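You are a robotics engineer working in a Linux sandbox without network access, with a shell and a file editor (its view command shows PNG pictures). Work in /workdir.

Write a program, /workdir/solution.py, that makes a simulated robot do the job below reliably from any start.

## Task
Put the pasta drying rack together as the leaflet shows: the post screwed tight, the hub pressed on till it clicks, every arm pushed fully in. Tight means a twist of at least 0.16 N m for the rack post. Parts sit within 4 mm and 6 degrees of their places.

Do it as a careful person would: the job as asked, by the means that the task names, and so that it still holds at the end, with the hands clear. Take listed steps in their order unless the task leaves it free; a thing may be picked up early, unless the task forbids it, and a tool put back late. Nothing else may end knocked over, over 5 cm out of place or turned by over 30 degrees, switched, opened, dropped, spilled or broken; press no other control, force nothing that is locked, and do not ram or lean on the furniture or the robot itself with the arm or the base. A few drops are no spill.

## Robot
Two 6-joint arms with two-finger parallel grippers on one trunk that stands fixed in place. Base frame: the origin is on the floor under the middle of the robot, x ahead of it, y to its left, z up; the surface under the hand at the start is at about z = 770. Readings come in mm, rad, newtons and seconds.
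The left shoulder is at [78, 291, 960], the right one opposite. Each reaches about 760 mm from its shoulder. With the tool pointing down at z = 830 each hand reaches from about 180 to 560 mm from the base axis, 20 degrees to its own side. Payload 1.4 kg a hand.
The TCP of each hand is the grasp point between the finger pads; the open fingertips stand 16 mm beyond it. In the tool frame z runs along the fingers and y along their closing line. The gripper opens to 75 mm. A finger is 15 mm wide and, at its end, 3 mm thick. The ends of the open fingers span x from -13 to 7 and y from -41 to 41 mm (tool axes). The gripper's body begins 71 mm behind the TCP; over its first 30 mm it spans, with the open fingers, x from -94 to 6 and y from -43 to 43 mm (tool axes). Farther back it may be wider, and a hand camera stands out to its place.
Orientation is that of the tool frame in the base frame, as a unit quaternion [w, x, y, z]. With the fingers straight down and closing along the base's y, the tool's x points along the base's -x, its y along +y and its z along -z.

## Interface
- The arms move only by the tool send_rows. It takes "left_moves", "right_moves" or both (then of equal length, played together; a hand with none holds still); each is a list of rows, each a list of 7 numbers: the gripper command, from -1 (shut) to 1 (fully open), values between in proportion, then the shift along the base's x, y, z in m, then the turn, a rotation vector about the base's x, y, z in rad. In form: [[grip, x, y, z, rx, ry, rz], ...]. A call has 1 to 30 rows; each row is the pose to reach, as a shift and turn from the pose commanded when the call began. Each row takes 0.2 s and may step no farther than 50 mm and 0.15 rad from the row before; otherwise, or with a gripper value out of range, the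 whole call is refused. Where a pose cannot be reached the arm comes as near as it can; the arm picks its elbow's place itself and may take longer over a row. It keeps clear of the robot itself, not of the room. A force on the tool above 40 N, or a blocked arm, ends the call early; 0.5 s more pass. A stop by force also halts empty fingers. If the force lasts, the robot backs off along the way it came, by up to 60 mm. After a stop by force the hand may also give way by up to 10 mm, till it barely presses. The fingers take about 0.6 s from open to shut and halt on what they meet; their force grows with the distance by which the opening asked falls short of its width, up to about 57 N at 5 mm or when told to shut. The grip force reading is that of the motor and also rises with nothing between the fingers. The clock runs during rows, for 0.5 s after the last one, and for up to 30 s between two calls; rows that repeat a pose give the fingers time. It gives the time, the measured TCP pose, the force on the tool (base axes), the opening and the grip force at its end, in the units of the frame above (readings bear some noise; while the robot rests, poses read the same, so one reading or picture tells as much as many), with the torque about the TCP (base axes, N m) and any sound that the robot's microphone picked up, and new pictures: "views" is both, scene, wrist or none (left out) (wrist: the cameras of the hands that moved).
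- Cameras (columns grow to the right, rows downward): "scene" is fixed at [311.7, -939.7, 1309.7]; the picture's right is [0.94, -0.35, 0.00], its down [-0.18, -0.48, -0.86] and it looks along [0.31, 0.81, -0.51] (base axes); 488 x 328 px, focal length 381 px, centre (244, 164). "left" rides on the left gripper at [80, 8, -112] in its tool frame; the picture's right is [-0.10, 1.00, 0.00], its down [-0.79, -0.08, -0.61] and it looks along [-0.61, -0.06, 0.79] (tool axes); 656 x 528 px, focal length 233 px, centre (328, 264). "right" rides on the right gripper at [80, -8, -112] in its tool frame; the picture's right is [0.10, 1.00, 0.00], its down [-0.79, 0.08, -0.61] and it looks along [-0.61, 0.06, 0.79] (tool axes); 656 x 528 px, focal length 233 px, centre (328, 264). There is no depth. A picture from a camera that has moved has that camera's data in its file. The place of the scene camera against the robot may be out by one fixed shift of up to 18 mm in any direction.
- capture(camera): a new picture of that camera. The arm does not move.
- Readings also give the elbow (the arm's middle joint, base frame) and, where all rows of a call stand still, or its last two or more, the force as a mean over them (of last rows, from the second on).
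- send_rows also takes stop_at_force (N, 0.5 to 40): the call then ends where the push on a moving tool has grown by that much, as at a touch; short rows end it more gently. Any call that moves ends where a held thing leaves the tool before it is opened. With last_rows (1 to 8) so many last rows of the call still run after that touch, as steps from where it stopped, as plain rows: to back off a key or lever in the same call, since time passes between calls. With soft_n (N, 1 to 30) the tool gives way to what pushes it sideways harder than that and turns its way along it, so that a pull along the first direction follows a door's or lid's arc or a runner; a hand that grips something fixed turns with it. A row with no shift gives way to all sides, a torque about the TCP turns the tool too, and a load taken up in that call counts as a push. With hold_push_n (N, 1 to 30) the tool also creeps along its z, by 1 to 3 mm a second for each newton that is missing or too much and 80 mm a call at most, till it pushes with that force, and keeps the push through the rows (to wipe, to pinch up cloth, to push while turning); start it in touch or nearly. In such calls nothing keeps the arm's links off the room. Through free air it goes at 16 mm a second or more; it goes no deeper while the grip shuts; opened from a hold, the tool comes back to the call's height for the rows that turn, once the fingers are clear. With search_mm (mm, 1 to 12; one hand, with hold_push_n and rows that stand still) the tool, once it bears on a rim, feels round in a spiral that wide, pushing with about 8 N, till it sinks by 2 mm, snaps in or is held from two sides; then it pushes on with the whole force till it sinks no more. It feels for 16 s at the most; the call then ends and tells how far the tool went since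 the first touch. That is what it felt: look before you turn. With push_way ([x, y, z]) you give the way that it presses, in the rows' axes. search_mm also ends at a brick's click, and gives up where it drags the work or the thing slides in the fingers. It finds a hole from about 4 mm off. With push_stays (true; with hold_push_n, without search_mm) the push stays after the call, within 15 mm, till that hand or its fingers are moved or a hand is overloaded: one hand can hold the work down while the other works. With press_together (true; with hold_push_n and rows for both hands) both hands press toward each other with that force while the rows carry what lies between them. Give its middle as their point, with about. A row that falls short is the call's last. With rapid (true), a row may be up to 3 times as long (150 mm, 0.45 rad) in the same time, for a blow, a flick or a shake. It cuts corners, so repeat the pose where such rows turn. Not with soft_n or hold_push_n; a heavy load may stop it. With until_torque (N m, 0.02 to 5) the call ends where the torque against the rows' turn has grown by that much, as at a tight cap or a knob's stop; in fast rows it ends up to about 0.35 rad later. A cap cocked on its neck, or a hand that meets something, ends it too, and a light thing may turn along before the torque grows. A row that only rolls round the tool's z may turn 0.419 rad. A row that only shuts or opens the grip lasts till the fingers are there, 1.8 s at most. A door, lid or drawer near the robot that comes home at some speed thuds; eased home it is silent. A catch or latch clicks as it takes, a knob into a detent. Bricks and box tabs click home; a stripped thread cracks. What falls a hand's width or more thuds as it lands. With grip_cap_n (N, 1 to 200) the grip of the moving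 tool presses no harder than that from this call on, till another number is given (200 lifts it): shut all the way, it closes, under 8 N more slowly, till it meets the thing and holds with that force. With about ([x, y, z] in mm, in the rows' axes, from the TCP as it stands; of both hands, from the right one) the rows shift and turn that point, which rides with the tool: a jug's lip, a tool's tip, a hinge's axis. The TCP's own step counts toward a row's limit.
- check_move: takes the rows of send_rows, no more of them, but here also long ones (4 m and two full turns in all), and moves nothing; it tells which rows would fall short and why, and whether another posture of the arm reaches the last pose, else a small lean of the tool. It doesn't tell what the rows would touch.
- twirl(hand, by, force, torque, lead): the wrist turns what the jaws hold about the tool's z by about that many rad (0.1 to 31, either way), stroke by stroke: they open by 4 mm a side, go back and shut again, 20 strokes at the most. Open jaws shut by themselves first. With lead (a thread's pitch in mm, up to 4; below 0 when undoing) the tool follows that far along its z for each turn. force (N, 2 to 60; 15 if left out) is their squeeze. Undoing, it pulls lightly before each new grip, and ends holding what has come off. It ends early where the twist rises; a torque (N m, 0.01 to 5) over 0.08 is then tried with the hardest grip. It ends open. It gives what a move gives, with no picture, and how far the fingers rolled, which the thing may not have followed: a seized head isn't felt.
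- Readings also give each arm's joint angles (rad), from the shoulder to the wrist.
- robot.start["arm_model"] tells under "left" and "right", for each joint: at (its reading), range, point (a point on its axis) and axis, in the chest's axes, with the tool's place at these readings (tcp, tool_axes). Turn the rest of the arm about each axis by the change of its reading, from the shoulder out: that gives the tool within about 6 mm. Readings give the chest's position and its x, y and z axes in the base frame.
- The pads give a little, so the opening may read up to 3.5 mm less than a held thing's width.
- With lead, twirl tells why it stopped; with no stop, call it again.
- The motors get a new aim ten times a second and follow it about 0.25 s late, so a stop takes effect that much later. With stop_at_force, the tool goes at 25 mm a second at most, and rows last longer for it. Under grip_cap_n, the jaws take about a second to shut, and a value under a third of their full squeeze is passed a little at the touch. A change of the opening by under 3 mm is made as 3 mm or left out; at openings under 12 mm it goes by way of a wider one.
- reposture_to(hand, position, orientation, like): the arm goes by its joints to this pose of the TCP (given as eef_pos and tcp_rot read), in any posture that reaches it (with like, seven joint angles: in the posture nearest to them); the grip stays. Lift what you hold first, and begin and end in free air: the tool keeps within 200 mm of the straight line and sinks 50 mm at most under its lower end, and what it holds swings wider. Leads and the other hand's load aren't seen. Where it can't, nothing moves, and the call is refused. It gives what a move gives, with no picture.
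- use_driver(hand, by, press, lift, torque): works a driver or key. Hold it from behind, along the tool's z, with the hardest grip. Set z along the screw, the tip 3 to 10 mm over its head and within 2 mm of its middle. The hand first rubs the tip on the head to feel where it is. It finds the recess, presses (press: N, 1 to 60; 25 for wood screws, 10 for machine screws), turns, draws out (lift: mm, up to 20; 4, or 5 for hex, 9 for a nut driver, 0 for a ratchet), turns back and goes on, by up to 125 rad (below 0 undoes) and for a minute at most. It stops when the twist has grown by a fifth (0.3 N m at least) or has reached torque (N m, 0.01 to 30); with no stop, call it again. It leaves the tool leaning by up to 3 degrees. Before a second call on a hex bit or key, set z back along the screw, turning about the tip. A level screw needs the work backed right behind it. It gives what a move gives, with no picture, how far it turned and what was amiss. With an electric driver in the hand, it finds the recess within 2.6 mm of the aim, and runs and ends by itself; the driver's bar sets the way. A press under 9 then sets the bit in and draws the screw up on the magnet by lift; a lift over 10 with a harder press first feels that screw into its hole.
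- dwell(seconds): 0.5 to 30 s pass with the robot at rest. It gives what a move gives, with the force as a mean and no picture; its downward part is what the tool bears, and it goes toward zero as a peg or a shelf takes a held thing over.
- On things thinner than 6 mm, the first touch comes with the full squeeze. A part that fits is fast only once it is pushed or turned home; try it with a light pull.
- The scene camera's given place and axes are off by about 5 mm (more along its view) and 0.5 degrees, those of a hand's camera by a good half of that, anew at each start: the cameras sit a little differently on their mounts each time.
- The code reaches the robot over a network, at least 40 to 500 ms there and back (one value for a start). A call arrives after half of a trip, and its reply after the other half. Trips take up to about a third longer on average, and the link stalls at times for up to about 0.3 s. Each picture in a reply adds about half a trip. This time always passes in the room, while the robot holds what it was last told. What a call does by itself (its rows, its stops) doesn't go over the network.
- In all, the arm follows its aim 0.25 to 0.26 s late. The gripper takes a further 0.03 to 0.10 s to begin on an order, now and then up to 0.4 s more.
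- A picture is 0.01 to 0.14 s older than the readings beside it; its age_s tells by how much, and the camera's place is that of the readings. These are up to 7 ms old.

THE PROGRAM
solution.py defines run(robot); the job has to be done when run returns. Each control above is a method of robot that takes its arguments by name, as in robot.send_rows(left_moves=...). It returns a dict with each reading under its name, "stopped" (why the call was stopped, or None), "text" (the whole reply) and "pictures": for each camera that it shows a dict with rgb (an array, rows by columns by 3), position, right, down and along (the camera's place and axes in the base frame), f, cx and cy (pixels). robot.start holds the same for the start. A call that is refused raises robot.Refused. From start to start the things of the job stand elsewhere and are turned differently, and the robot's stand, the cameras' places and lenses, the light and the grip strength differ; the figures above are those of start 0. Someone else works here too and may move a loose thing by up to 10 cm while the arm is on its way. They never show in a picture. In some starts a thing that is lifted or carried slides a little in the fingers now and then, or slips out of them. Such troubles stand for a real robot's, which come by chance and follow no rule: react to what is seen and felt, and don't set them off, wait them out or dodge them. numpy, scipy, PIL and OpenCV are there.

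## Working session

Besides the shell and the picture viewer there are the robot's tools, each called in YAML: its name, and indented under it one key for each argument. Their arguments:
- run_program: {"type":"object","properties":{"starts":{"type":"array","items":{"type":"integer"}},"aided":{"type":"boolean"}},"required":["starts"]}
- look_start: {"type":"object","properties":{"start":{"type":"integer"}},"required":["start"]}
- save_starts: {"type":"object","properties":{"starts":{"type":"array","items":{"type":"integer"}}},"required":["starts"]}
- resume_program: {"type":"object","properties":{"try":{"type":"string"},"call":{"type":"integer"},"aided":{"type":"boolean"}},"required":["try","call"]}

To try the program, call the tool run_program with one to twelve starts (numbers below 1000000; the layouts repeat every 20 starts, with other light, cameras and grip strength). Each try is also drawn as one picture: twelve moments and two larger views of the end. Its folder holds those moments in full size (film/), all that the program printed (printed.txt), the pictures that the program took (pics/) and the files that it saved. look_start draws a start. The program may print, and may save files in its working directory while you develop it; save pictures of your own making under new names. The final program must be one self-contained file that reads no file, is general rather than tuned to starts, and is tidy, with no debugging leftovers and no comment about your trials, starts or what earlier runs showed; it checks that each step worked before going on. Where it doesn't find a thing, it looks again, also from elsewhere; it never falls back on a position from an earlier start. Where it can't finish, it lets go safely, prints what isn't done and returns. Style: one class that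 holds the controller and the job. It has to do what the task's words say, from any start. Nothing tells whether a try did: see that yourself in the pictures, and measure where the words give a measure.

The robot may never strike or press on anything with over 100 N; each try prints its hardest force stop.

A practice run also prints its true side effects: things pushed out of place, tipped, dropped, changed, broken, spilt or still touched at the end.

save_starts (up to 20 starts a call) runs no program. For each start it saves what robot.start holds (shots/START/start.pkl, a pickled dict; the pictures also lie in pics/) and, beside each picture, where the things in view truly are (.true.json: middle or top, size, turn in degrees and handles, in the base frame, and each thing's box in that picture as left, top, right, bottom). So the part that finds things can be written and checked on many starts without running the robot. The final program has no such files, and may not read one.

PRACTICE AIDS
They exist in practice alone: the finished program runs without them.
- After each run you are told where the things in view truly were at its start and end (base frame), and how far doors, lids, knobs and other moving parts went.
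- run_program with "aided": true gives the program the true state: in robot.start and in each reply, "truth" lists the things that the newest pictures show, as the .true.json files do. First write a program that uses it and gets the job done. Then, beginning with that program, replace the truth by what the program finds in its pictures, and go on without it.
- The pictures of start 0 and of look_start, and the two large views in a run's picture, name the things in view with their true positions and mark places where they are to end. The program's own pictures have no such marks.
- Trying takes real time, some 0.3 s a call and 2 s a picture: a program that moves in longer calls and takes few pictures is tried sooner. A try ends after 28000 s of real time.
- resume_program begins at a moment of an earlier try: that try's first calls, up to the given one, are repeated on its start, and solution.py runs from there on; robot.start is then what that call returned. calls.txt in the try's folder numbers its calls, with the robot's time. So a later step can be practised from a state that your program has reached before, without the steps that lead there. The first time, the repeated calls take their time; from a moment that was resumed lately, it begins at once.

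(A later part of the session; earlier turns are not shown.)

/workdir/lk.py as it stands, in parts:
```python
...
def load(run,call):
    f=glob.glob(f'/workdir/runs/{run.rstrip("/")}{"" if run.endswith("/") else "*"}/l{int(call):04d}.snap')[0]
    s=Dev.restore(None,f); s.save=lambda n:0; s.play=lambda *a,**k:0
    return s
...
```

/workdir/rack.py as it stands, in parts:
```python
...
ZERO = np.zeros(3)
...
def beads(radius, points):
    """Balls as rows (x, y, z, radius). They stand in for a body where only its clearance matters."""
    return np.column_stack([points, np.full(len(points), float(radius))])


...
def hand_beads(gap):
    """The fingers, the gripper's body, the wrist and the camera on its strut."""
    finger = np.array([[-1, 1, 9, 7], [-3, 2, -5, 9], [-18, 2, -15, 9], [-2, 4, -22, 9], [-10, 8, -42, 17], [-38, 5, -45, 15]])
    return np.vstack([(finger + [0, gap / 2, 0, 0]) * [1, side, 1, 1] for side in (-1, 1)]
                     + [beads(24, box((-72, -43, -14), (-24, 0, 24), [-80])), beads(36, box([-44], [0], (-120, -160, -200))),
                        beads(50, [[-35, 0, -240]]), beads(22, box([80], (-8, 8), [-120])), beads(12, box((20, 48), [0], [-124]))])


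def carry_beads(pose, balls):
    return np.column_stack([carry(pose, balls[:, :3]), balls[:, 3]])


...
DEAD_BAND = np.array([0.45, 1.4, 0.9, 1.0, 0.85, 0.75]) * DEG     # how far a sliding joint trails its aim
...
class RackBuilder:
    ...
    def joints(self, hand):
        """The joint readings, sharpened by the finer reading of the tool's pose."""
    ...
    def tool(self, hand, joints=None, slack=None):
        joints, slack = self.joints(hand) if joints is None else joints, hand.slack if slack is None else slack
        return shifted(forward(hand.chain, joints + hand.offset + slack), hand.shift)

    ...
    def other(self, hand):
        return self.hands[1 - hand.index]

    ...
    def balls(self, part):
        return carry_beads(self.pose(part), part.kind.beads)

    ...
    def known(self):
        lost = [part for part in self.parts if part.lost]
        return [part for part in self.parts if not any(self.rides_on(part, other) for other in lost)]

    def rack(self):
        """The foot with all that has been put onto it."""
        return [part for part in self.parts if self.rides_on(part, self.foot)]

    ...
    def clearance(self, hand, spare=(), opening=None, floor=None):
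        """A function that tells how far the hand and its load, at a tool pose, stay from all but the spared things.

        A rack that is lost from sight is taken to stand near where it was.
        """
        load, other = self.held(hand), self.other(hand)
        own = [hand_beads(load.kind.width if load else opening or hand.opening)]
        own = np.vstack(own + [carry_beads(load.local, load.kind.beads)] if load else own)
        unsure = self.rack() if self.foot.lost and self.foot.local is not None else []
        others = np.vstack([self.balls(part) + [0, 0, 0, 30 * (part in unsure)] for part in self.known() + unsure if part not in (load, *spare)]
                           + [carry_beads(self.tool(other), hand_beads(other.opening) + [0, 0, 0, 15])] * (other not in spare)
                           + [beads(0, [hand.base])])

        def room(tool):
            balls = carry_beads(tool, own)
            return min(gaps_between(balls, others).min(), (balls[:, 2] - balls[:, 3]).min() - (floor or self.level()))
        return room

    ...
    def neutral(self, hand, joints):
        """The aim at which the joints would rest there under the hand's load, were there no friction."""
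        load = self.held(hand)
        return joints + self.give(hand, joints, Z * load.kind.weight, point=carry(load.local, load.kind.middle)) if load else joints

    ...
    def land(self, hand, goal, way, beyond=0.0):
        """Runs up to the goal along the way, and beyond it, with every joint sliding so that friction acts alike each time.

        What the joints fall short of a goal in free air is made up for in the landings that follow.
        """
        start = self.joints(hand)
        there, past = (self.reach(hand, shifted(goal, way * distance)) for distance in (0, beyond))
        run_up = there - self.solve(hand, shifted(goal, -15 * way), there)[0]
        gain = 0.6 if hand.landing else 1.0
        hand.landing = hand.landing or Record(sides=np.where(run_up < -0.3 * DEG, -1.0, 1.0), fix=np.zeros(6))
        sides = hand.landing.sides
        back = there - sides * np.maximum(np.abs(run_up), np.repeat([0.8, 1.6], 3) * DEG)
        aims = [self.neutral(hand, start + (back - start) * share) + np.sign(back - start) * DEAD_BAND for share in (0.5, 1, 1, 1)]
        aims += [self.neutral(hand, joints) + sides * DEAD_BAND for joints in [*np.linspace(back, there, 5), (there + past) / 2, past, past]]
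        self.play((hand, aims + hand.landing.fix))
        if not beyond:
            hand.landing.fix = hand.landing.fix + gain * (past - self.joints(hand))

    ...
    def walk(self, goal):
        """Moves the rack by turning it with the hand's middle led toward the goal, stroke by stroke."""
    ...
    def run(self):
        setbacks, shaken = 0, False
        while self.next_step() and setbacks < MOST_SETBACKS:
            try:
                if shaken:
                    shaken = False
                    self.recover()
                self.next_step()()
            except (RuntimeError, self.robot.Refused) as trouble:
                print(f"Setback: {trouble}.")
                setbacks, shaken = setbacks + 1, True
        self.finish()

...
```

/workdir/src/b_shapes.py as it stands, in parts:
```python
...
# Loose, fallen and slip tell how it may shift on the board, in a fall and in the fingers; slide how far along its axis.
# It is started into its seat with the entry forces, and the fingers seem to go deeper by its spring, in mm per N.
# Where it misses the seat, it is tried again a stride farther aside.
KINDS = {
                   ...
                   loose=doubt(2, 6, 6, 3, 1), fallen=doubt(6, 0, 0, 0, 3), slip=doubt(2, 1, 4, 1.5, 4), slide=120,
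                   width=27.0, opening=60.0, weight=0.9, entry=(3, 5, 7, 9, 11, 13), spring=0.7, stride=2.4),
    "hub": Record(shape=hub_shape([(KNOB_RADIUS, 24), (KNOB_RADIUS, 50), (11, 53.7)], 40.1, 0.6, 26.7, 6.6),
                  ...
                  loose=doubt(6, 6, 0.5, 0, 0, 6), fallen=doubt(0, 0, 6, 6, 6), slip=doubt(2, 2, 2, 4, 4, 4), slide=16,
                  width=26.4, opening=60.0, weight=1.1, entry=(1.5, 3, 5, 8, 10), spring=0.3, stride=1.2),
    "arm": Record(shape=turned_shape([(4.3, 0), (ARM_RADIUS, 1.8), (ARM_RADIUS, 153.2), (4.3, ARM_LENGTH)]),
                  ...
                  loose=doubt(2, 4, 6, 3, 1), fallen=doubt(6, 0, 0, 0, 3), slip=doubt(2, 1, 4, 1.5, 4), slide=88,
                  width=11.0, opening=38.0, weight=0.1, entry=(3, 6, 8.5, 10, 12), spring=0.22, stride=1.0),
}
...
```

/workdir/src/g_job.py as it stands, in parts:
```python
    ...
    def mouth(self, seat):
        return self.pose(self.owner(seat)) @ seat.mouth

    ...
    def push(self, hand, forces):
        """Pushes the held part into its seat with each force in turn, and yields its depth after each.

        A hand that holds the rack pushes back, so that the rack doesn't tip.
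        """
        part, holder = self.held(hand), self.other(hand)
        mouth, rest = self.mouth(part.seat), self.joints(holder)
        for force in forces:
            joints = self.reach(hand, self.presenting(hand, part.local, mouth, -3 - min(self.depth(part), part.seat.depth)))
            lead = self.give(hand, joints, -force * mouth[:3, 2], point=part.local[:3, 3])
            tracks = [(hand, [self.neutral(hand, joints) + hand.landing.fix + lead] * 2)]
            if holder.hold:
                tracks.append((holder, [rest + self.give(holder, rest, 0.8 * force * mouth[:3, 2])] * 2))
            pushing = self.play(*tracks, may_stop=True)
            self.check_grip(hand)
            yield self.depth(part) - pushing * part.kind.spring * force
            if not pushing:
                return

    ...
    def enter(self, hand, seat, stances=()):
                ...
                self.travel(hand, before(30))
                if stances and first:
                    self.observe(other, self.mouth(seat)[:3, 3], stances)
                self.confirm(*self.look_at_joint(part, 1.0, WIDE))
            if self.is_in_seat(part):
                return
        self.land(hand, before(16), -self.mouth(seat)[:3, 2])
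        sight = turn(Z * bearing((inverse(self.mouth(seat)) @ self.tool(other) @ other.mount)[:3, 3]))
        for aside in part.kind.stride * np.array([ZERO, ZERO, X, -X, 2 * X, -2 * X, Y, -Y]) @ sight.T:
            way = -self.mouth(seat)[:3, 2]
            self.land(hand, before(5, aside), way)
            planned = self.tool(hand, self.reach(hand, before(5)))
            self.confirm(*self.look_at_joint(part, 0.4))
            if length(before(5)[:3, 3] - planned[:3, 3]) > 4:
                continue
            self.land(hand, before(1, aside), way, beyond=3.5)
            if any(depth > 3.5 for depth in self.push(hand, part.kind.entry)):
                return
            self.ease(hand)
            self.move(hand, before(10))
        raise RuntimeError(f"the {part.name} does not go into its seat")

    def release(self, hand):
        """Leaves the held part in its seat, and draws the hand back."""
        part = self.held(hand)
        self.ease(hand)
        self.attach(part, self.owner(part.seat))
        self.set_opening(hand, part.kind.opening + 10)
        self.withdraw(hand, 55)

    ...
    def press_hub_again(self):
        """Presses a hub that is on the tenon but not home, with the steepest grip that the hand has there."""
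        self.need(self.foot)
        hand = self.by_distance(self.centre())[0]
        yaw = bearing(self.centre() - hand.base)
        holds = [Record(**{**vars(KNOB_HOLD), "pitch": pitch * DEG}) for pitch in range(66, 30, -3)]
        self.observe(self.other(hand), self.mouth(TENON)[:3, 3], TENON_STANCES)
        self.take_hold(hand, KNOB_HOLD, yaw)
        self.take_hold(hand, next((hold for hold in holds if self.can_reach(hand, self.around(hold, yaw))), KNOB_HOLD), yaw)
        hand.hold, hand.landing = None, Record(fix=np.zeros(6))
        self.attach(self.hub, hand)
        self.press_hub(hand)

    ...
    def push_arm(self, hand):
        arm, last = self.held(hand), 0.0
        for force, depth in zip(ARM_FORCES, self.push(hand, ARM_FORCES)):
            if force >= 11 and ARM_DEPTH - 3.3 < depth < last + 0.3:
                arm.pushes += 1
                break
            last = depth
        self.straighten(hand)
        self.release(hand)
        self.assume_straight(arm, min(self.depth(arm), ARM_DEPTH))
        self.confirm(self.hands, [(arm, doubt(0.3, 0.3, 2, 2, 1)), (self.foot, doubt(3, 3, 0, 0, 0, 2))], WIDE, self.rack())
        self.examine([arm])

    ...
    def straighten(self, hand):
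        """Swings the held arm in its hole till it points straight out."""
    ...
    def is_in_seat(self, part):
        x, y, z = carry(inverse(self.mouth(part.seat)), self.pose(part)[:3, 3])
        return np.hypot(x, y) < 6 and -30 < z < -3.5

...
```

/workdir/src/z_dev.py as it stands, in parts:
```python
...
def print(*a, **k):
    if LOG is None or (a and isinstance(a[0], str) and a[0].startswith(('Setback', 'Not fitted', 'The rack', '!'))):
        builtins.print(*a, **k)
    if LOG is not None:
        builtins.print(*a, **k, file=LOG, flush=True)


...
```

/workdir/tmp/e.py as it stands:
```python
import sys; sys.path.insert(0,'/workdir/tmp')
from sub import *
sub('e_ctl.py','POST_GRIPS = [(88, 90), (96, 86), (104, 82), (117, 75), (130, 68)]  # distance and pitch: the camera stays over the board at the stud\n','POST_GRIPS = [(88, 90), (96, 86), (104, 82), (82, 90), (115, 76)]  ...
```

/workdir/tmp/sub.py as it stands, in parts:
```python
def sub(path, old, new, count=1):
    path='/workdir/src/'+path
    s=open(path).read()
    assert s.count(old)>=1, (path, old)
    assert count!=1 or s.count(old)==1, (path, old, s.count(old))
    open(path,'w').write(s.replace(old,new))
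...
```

```bash
cd /workdir && for d in runs/03[47]_start* runs/043_start*; do awk '/== screw_post/{print FILENAME, p, a; exit} /push/{p=$NF} /look lr/{match($0,/AT \[[^]]*\]/); a=substr($0,RSTART,RLENGTH)}' $d/log.txt; done 2>/dev/null | sed 's/runs.//; s/.log.txt//; s/_start/_/' | paste - - -
```

```text
034_30 9:14.1 AT [0.5 -0.1 -9.9]	034_31 7:12.9 AT [-0.3 0.1 -9.9]	034_32 5:10.5 AT [-0.6 0.2 -9.3]
034_33 5:11.1 AT [0.1 0.5 -10]	034_34 9:13.4 AT [-0.2 -0.3 -9.9]	034_35 5:13.3 AT [-0.3 -0.2 -10.2]
034_36 5:11.1 AT [0.6 0.2 -9.8]	034_37 7:5.1 AT [0.6 0 -9.9]	034_38 9:13.1 AT [0.4 -0.2 -9.7]
034_39 7:8.9 AT [-0.6 0.1 -6.4]	034_40 5:11.1 AT [0.6 -0.1 -9.8]	037_41 9:6.8 AT [0.1 0.7 -9.3]
037_42 9:7.0 AT [0.2 0.3 -9.9]	037_43 13:5.1 AT [0.2 0.5 -4.9]	037_44 7:6.7 AT [0.8 -0.6 -10.2]
037_45 7:10.4 AT [2.1 -2.7 -10.4]	037_46 9:7.8 AT [-0.5 0.4 -10]	037_47 7:8.9 AT [-0.1 -0.2 -10]
037_48 7:8.0 AT [-0.1 -0.5 -9.8]	037_50 7:7.4 AT [0.1 -0.1 -9.9]	037_51 11:9.8 AT [0.1 -0.3 -9.7]
037_52 5:8.1 AT [0.2 -0.2 -9.9]	043_53 5:5.0 AT [0.1 -0.1 -9.8]	043_54 9:7.8 AT [0 -1.8 -10.1]
043_55 5:8.3 AT [0.8 0 -9.9]	043_56 7:7.4 AT [0.8 0.1 -9.9]	043_57 9:10.4 AT [1 -1.1 -9.9]
043_58 9:7.4 AT [1.1 -1.7 -10.1]	043_59 7:10.6 AT [0.5 -0.2 -9.9]	043_63 5:7.9 AT [0 0 -9.8]
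043_65 7:10.2 AT [1.9 -2.3 -10.4]	043_66 9:7.6 AT [0 0.1 -10]	043_67 3:4.0 AT [-0.2 0.4 -5.1]
043_69 5:6.7 AT [0.8 -2.2 -10.5]		
```

```bash
cd /workdir && python3 - <<'E'
import sys; sys.path.insert(0,'/workdir/tmp')
from sub import *
sub('g_job.py','[ZERO, ZERO, X, -X, 2 * X, -2 * X, Y, -Y]','[ZERO, ZERO, -X, X, -2 * X, 2 * X, -Y, Y]')
sub('g_job.py','if any(depth > 3.5 for depth in self.push(hand, part.kind.entry)):','if any(depth > part.kind.started for depth in self.push(hand, part.kind.entry)):')
sub('g_job.py','return np.hypot(x, y) < 6 and -30 < z < -3.5','return np.hypot(x, y) < 6 and 0.4 * part.seat.depth < -z < 30')
sub('b_shapes.py','spring=0.7, stride=2.4)','started=6.0, spring=0.7, stride=2.4)')
sub('b_shapes.py','spring=0.3, stride=1.2)','started=3.5, spring=0.3, stride=1.2)')
sub('b_shapes.py','spring=0.22, stride=1.0)','started=3.5, spring=0.22, stride=1.0)')
sub('b_shapes.py','''# It is started into its seat with the entry forces, and the fingers seem to go deeper by its spring, in mm per N.
# Where it misses the seat, it is tried again a stride farther aside.''','''# The entry forces push it at its seat till it is started so deep; the fingers seem to go deeper by its spring, in mm
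# per N. Where it misses the seat, it is tried again a stride farther aside.''')
sub('g_job.py','''        mouth, rest = self.mouth(part.seat), self.joints(holder)
''','''        mouth, rest, fix = self.mouth(part.seat), self.joints(holder), hand.landing.fix if hand.landing else 0.0
''')
sub('g_job.py','self.neutral(hand, joints) + hand.landing.fix + lead]','self.neutral(hand, joints) + fix + lead]')
sub('g_job.py','hand.hold, hand.landing = None, Record(fix=np.zeros(6))','hand.hold, hand.landing = None, None')
sub('g_job.py','''        self.straighten(hand)
        self.release(hand)
''','''        self.straighten(hand)
        if not self.is_in_seat(arm):
            raise RuntimeError("the arm has not gone into its hole")
        self.release(hand)
''')
E
grep -h -B3 "home?" runs/043_start*/log.txt runs/042*/log.txt | grep "look lr" | grep -o "AT \[[^]]*\]" | tr -d 'AT[]' | python3 -c "
import sys,numpy as np
v=np.array([[float(x) for x in l.split()] for l in sys.stdin]); print(len(v),np.sort(np.hypot(v[:,0],v[:,1]))[-8:],np.sort(v[:,2])[[0,1,2,-3,-2,-1]])"
./mk.sh tmp/t_full.py && python3 mock.py | grep -v "^  \[" | tail -3
```

```text
200 [0.92195445 0.92195445 0.9486833  0.9486833  0.9486833  0.98488578
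 1.         1.02956301] [-22.2 -22.2 -22.1 -19.6 -19.3 -19.1]
== inspect call 521 t 1019.8 rack [489 -52 779]
The rack is put together.
sim 1037.950000000003 pics 180 calls 529 cpu 14.348570346832275
```

View /workdir/runs/043_start59/film.png

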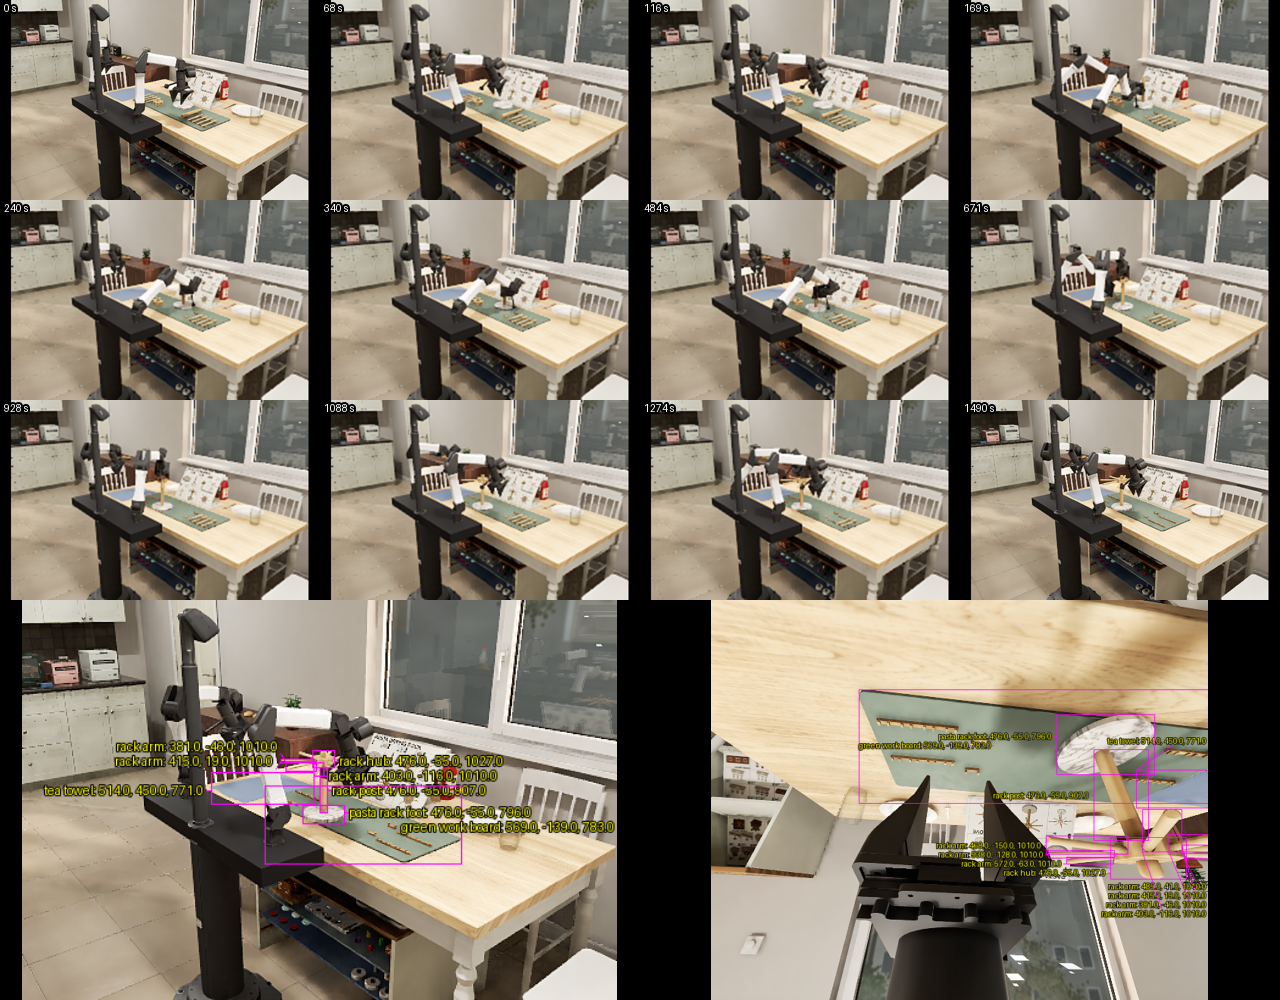

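```bash
cd /workdir && python3 -m pyflakes rack.py 2>&1 | head; awk '{ if (length($0)>140) print FILENAME": "FNR": "length($0)}' rack.py; python3 - <<'E'
import re,ast
src=open('/workdir/rack.py').read()
names=set()
for n in ast.walk(ast.parse(src)):
    if isinstance(n,ast.FunctionDef): names.add(n.name)
for n in ast.parse(src).body:
    if isinstance(n,ast.Assign):
        for t in ast.walk(n):
            if isinstance(t,ast.Name) and isinstance(t.ctx,ast.Store): names.add(t.id)
for n in ast.walk(ast.parse(src)):
    if isinstance(n,ast.Call) and getattr(n.func,'id','')=='Record':
        names|={k.arg for k in n.keywords if k.arg}
print('used once:',[n for n in sorted(names) if len(re.findall(r'\b'+n+r'\b',src))<2])
attrs={n.attr for n in ast.walk(ast.parse(src)) if isinstance(n,ast.Attribute) and isinstance(n.ctx,ast.Load)}
rec=set()
for n in ast.walk(ast.parse(src)):
    if isinstance(n,ast.Call) and getattr(n.func,'id','')=='Record': rec|={k.arg for k in n.keywords if k.arg}
print('fields never read:',rec-attrs)
print(len(src.splitlines()))
E
grep -n -B3 -A1 "^def run\|^# ------" rack.py | cat -A | grep -v "^--" | cut -c1-90 | head -60
```

```text
python3.13: No module named pyflakes
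rack.py: 715: 144
rack.py: 878: 141
used once: ['__init__']
fields never read: set()
1773
18-DEG = np.pi / 180$
19-$
20-$
21:# ---------------------------------------------------------------- geometry$
22-$
118-    return Rotation.from_matrix(np.column_stack(axes)).as_matrix()$
119-$
120-$
121:# ---------------------------------------------------------------- shapes$
122-$
286-    return rod_frame(place + Z * height, yaw) @ frame(-kind.middle) if kind.lies else 
287-$
288-$
289:# ---------------------------------------------------------------- pictures$
290-$
503-    return sorted(zip(best[peaks], PLAN[peaks], yaws[peaks]), key=lambda peak: -peak[0
504-$
505-$
506:# ---------------------------------------------------------------- the arms' joints$
507-$
560-    return [nudged(start, step * share) for share in np.arange(1, count + 1) / count]$
561-$
562-$
563:# ---------------------------------------------------------------- the controller and 
564-$
1769-$
1770-$
1771-$
1772:def run(robot):$
1773-    RackBuilder(robot).run()$
```

View /workdir/start0/pics/000_scene.png

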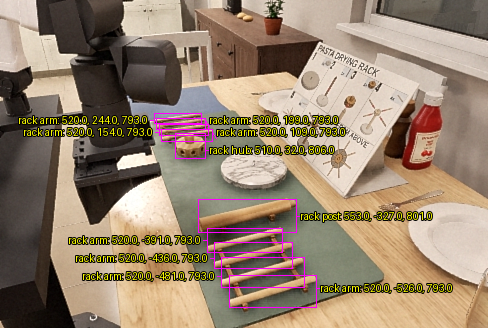

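```bash
cd /workdir && ls start0 start0/pics shots | head -40; python3 - <<'E'
import json,glob
for f in sorted(glob.glob('/workdir/shots/0/pics/*.true.json'))[:3]:
    d=json.load(open(f)); 
    print(f, type(d), (list(d)[:8] if isinstance(d,dict) else len(d)))
    L=d if isinstance(d,list) else d.get('things',d)
    print(sorted({k for t in L for k in t}), [t.get('name') for t in L])
E
```

```text
shots:
0
1
10
11
12
13
14
15
16
17
18
19
2
3
4
5
6
7
8
9

start0:
pics

start0/pics:
000_left.json
000_left.png
000_right.json
000_right.png
000_scene.json
000_scene.png
/workdir/shots/0/pics/000_left.true.json <class 'dict'> ['time_s', 'things']
['box', 'centre', 'foot_top_z', 'name', 'size', 'tilt', 'yaw'] ['rack arm', 'rack arm', 'rack arm', 'rack arm', 'rack arm', 'rack arm', 'rack arm', 'rack arm', 'rack post', 'rack hub']
/workdir/shots/0/pics/000_right.true.json <class 'dict'> ['time_s', 'things']
['box', 'centre', 'foot_top_z', 'name', 'size', 'tilt', 'yaw'] ['rack arm', 'rack arm', 'rack arm', 'rack arm', 'rack arm', 'rack arm', 'rack arm', 'rack arm', 'rack post', 'rack hub']
/workdir/shots/0/pics/000_scene.true.json <class 'dict'> ['time_s', 'things']
['box', 'centre', 'foot_top_z', 'name', 'size', 'tilt', 'yaw'] ['rack arm', 'rack arm', 'rack arm', 'rack arm', 'rack arm', 'rack arm', 'rack arm', 'rack arm', 'rack post', 'rack hub']
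```

```bash
cd /workdir && sed -n '715p;878p' rack.py && python3 - <<'E'
import sys; sys.path.insert(0,'/workdir/tmp')
from sub import *
sub('e_ctl.py','''        others = np.vstack([self.balls(part) + [0, 0, 0, 30 * (part in unsure)] for part in self.known() + unsure if part not in (load, *spare)]
                           + [carry_beads(self.tool(other), hand_beads(other.opening) + [0, 0, 0, 15])] * (other not in spare)
                           + [beads(0, [hand.base])])
''','''        parts = [part for part in self.known() + unsure if part not in (load, *spare)]
        others = np.vstack([self.balls(part) + [0, 0, 0, 30 * (part in unsure)] for part in parts]
                           + [carry_beads(self.tool(other), hand_beads(other.opening) + [0, 0, 0, 15])] * (other not in spare)
                           + [beads(0, [hand.base])])
''')
sub('e_ctl.py','''        aims += [self.neutral(hand, joints) + sides * DEAD_BAND for joints in [*np.linspace(back, there, 5), (there + past) / 2, past, past]]
''','''        path = [*np.linspace(back, there, 5), (there + past) / 2, past, past]
        aims += [self.neutral(hand, joints) + sides * DEAD_BAND for joints in path]
''')
s=open('/workdir/src/g_job.py').read()
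s=s.replace('except (RuntimeError, self.robot.Refused) as trouble:','except (RuntimeError, ValueError, self.robot.Refused) as trouble:').rstrip('\n')+'\n'
open('/workdir/src/g_job.py','w').write(s)
E
./mk.sh tmp/t_full.py && tail -32 rack.py && python3 mock.py | grep -v "^  \[" | tail -2; cp -r src tmp/src_045
```

```text
        others = np.vstack([self.balls(part) + [0, 0, 0, 30 * (part in unsure)] for part in self.known() + unsure if part not in (load, *spare)]
        aims += [self.neutral(hand, joints) + sides * DEAD_BAND for joints in [*np.linspace(back, there, 5), (there + past) / 2, past, past]]

    def is_in_seat(self, part):
        x, y, z = carry(inverse(self.mouth(part.seat)), self.pose(part)[:3, 3])
        return np.hypot(x, y) < 6 and 0.4 * part.seat.depth < -z < 30

    def run(self):
        setbacks, shaken = 0, False
        while self.next_step() and setbacks < MOST_SETBACKS:
            try:
                if shaken:
                    shaken = False
                    self.recover()
                self.next_step()()
            except (RuntimeError, ValueError, self.robot.Refused) as trouble:
                print(f"Setback: {trouble}.")
                setbacks, shaken = setbacks + 1, True
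        self.finish()

    def finish(self):
        """Leaves both hands empty and clear, and tells how far the job has come."""
        for _ in range(3):
            try:
                self.recover(keep=False)
                break
            except (RuntimeError, ValueError, self.robot.Refused) as trouble:
                print(f"Setback while letting go: {trouble}.")
        undone = [part.name for part in self.parts[1:] if not part.fast]
        print("Not fitted: " + ", ".join(undone) + "." if undone else "The rack is put together.")


def run(robot):
    RackBuilder(robot).run()
The rack is put together.
sim 1037.950000000003 pics 180 calls 529 cpu 14.344449043273926
```

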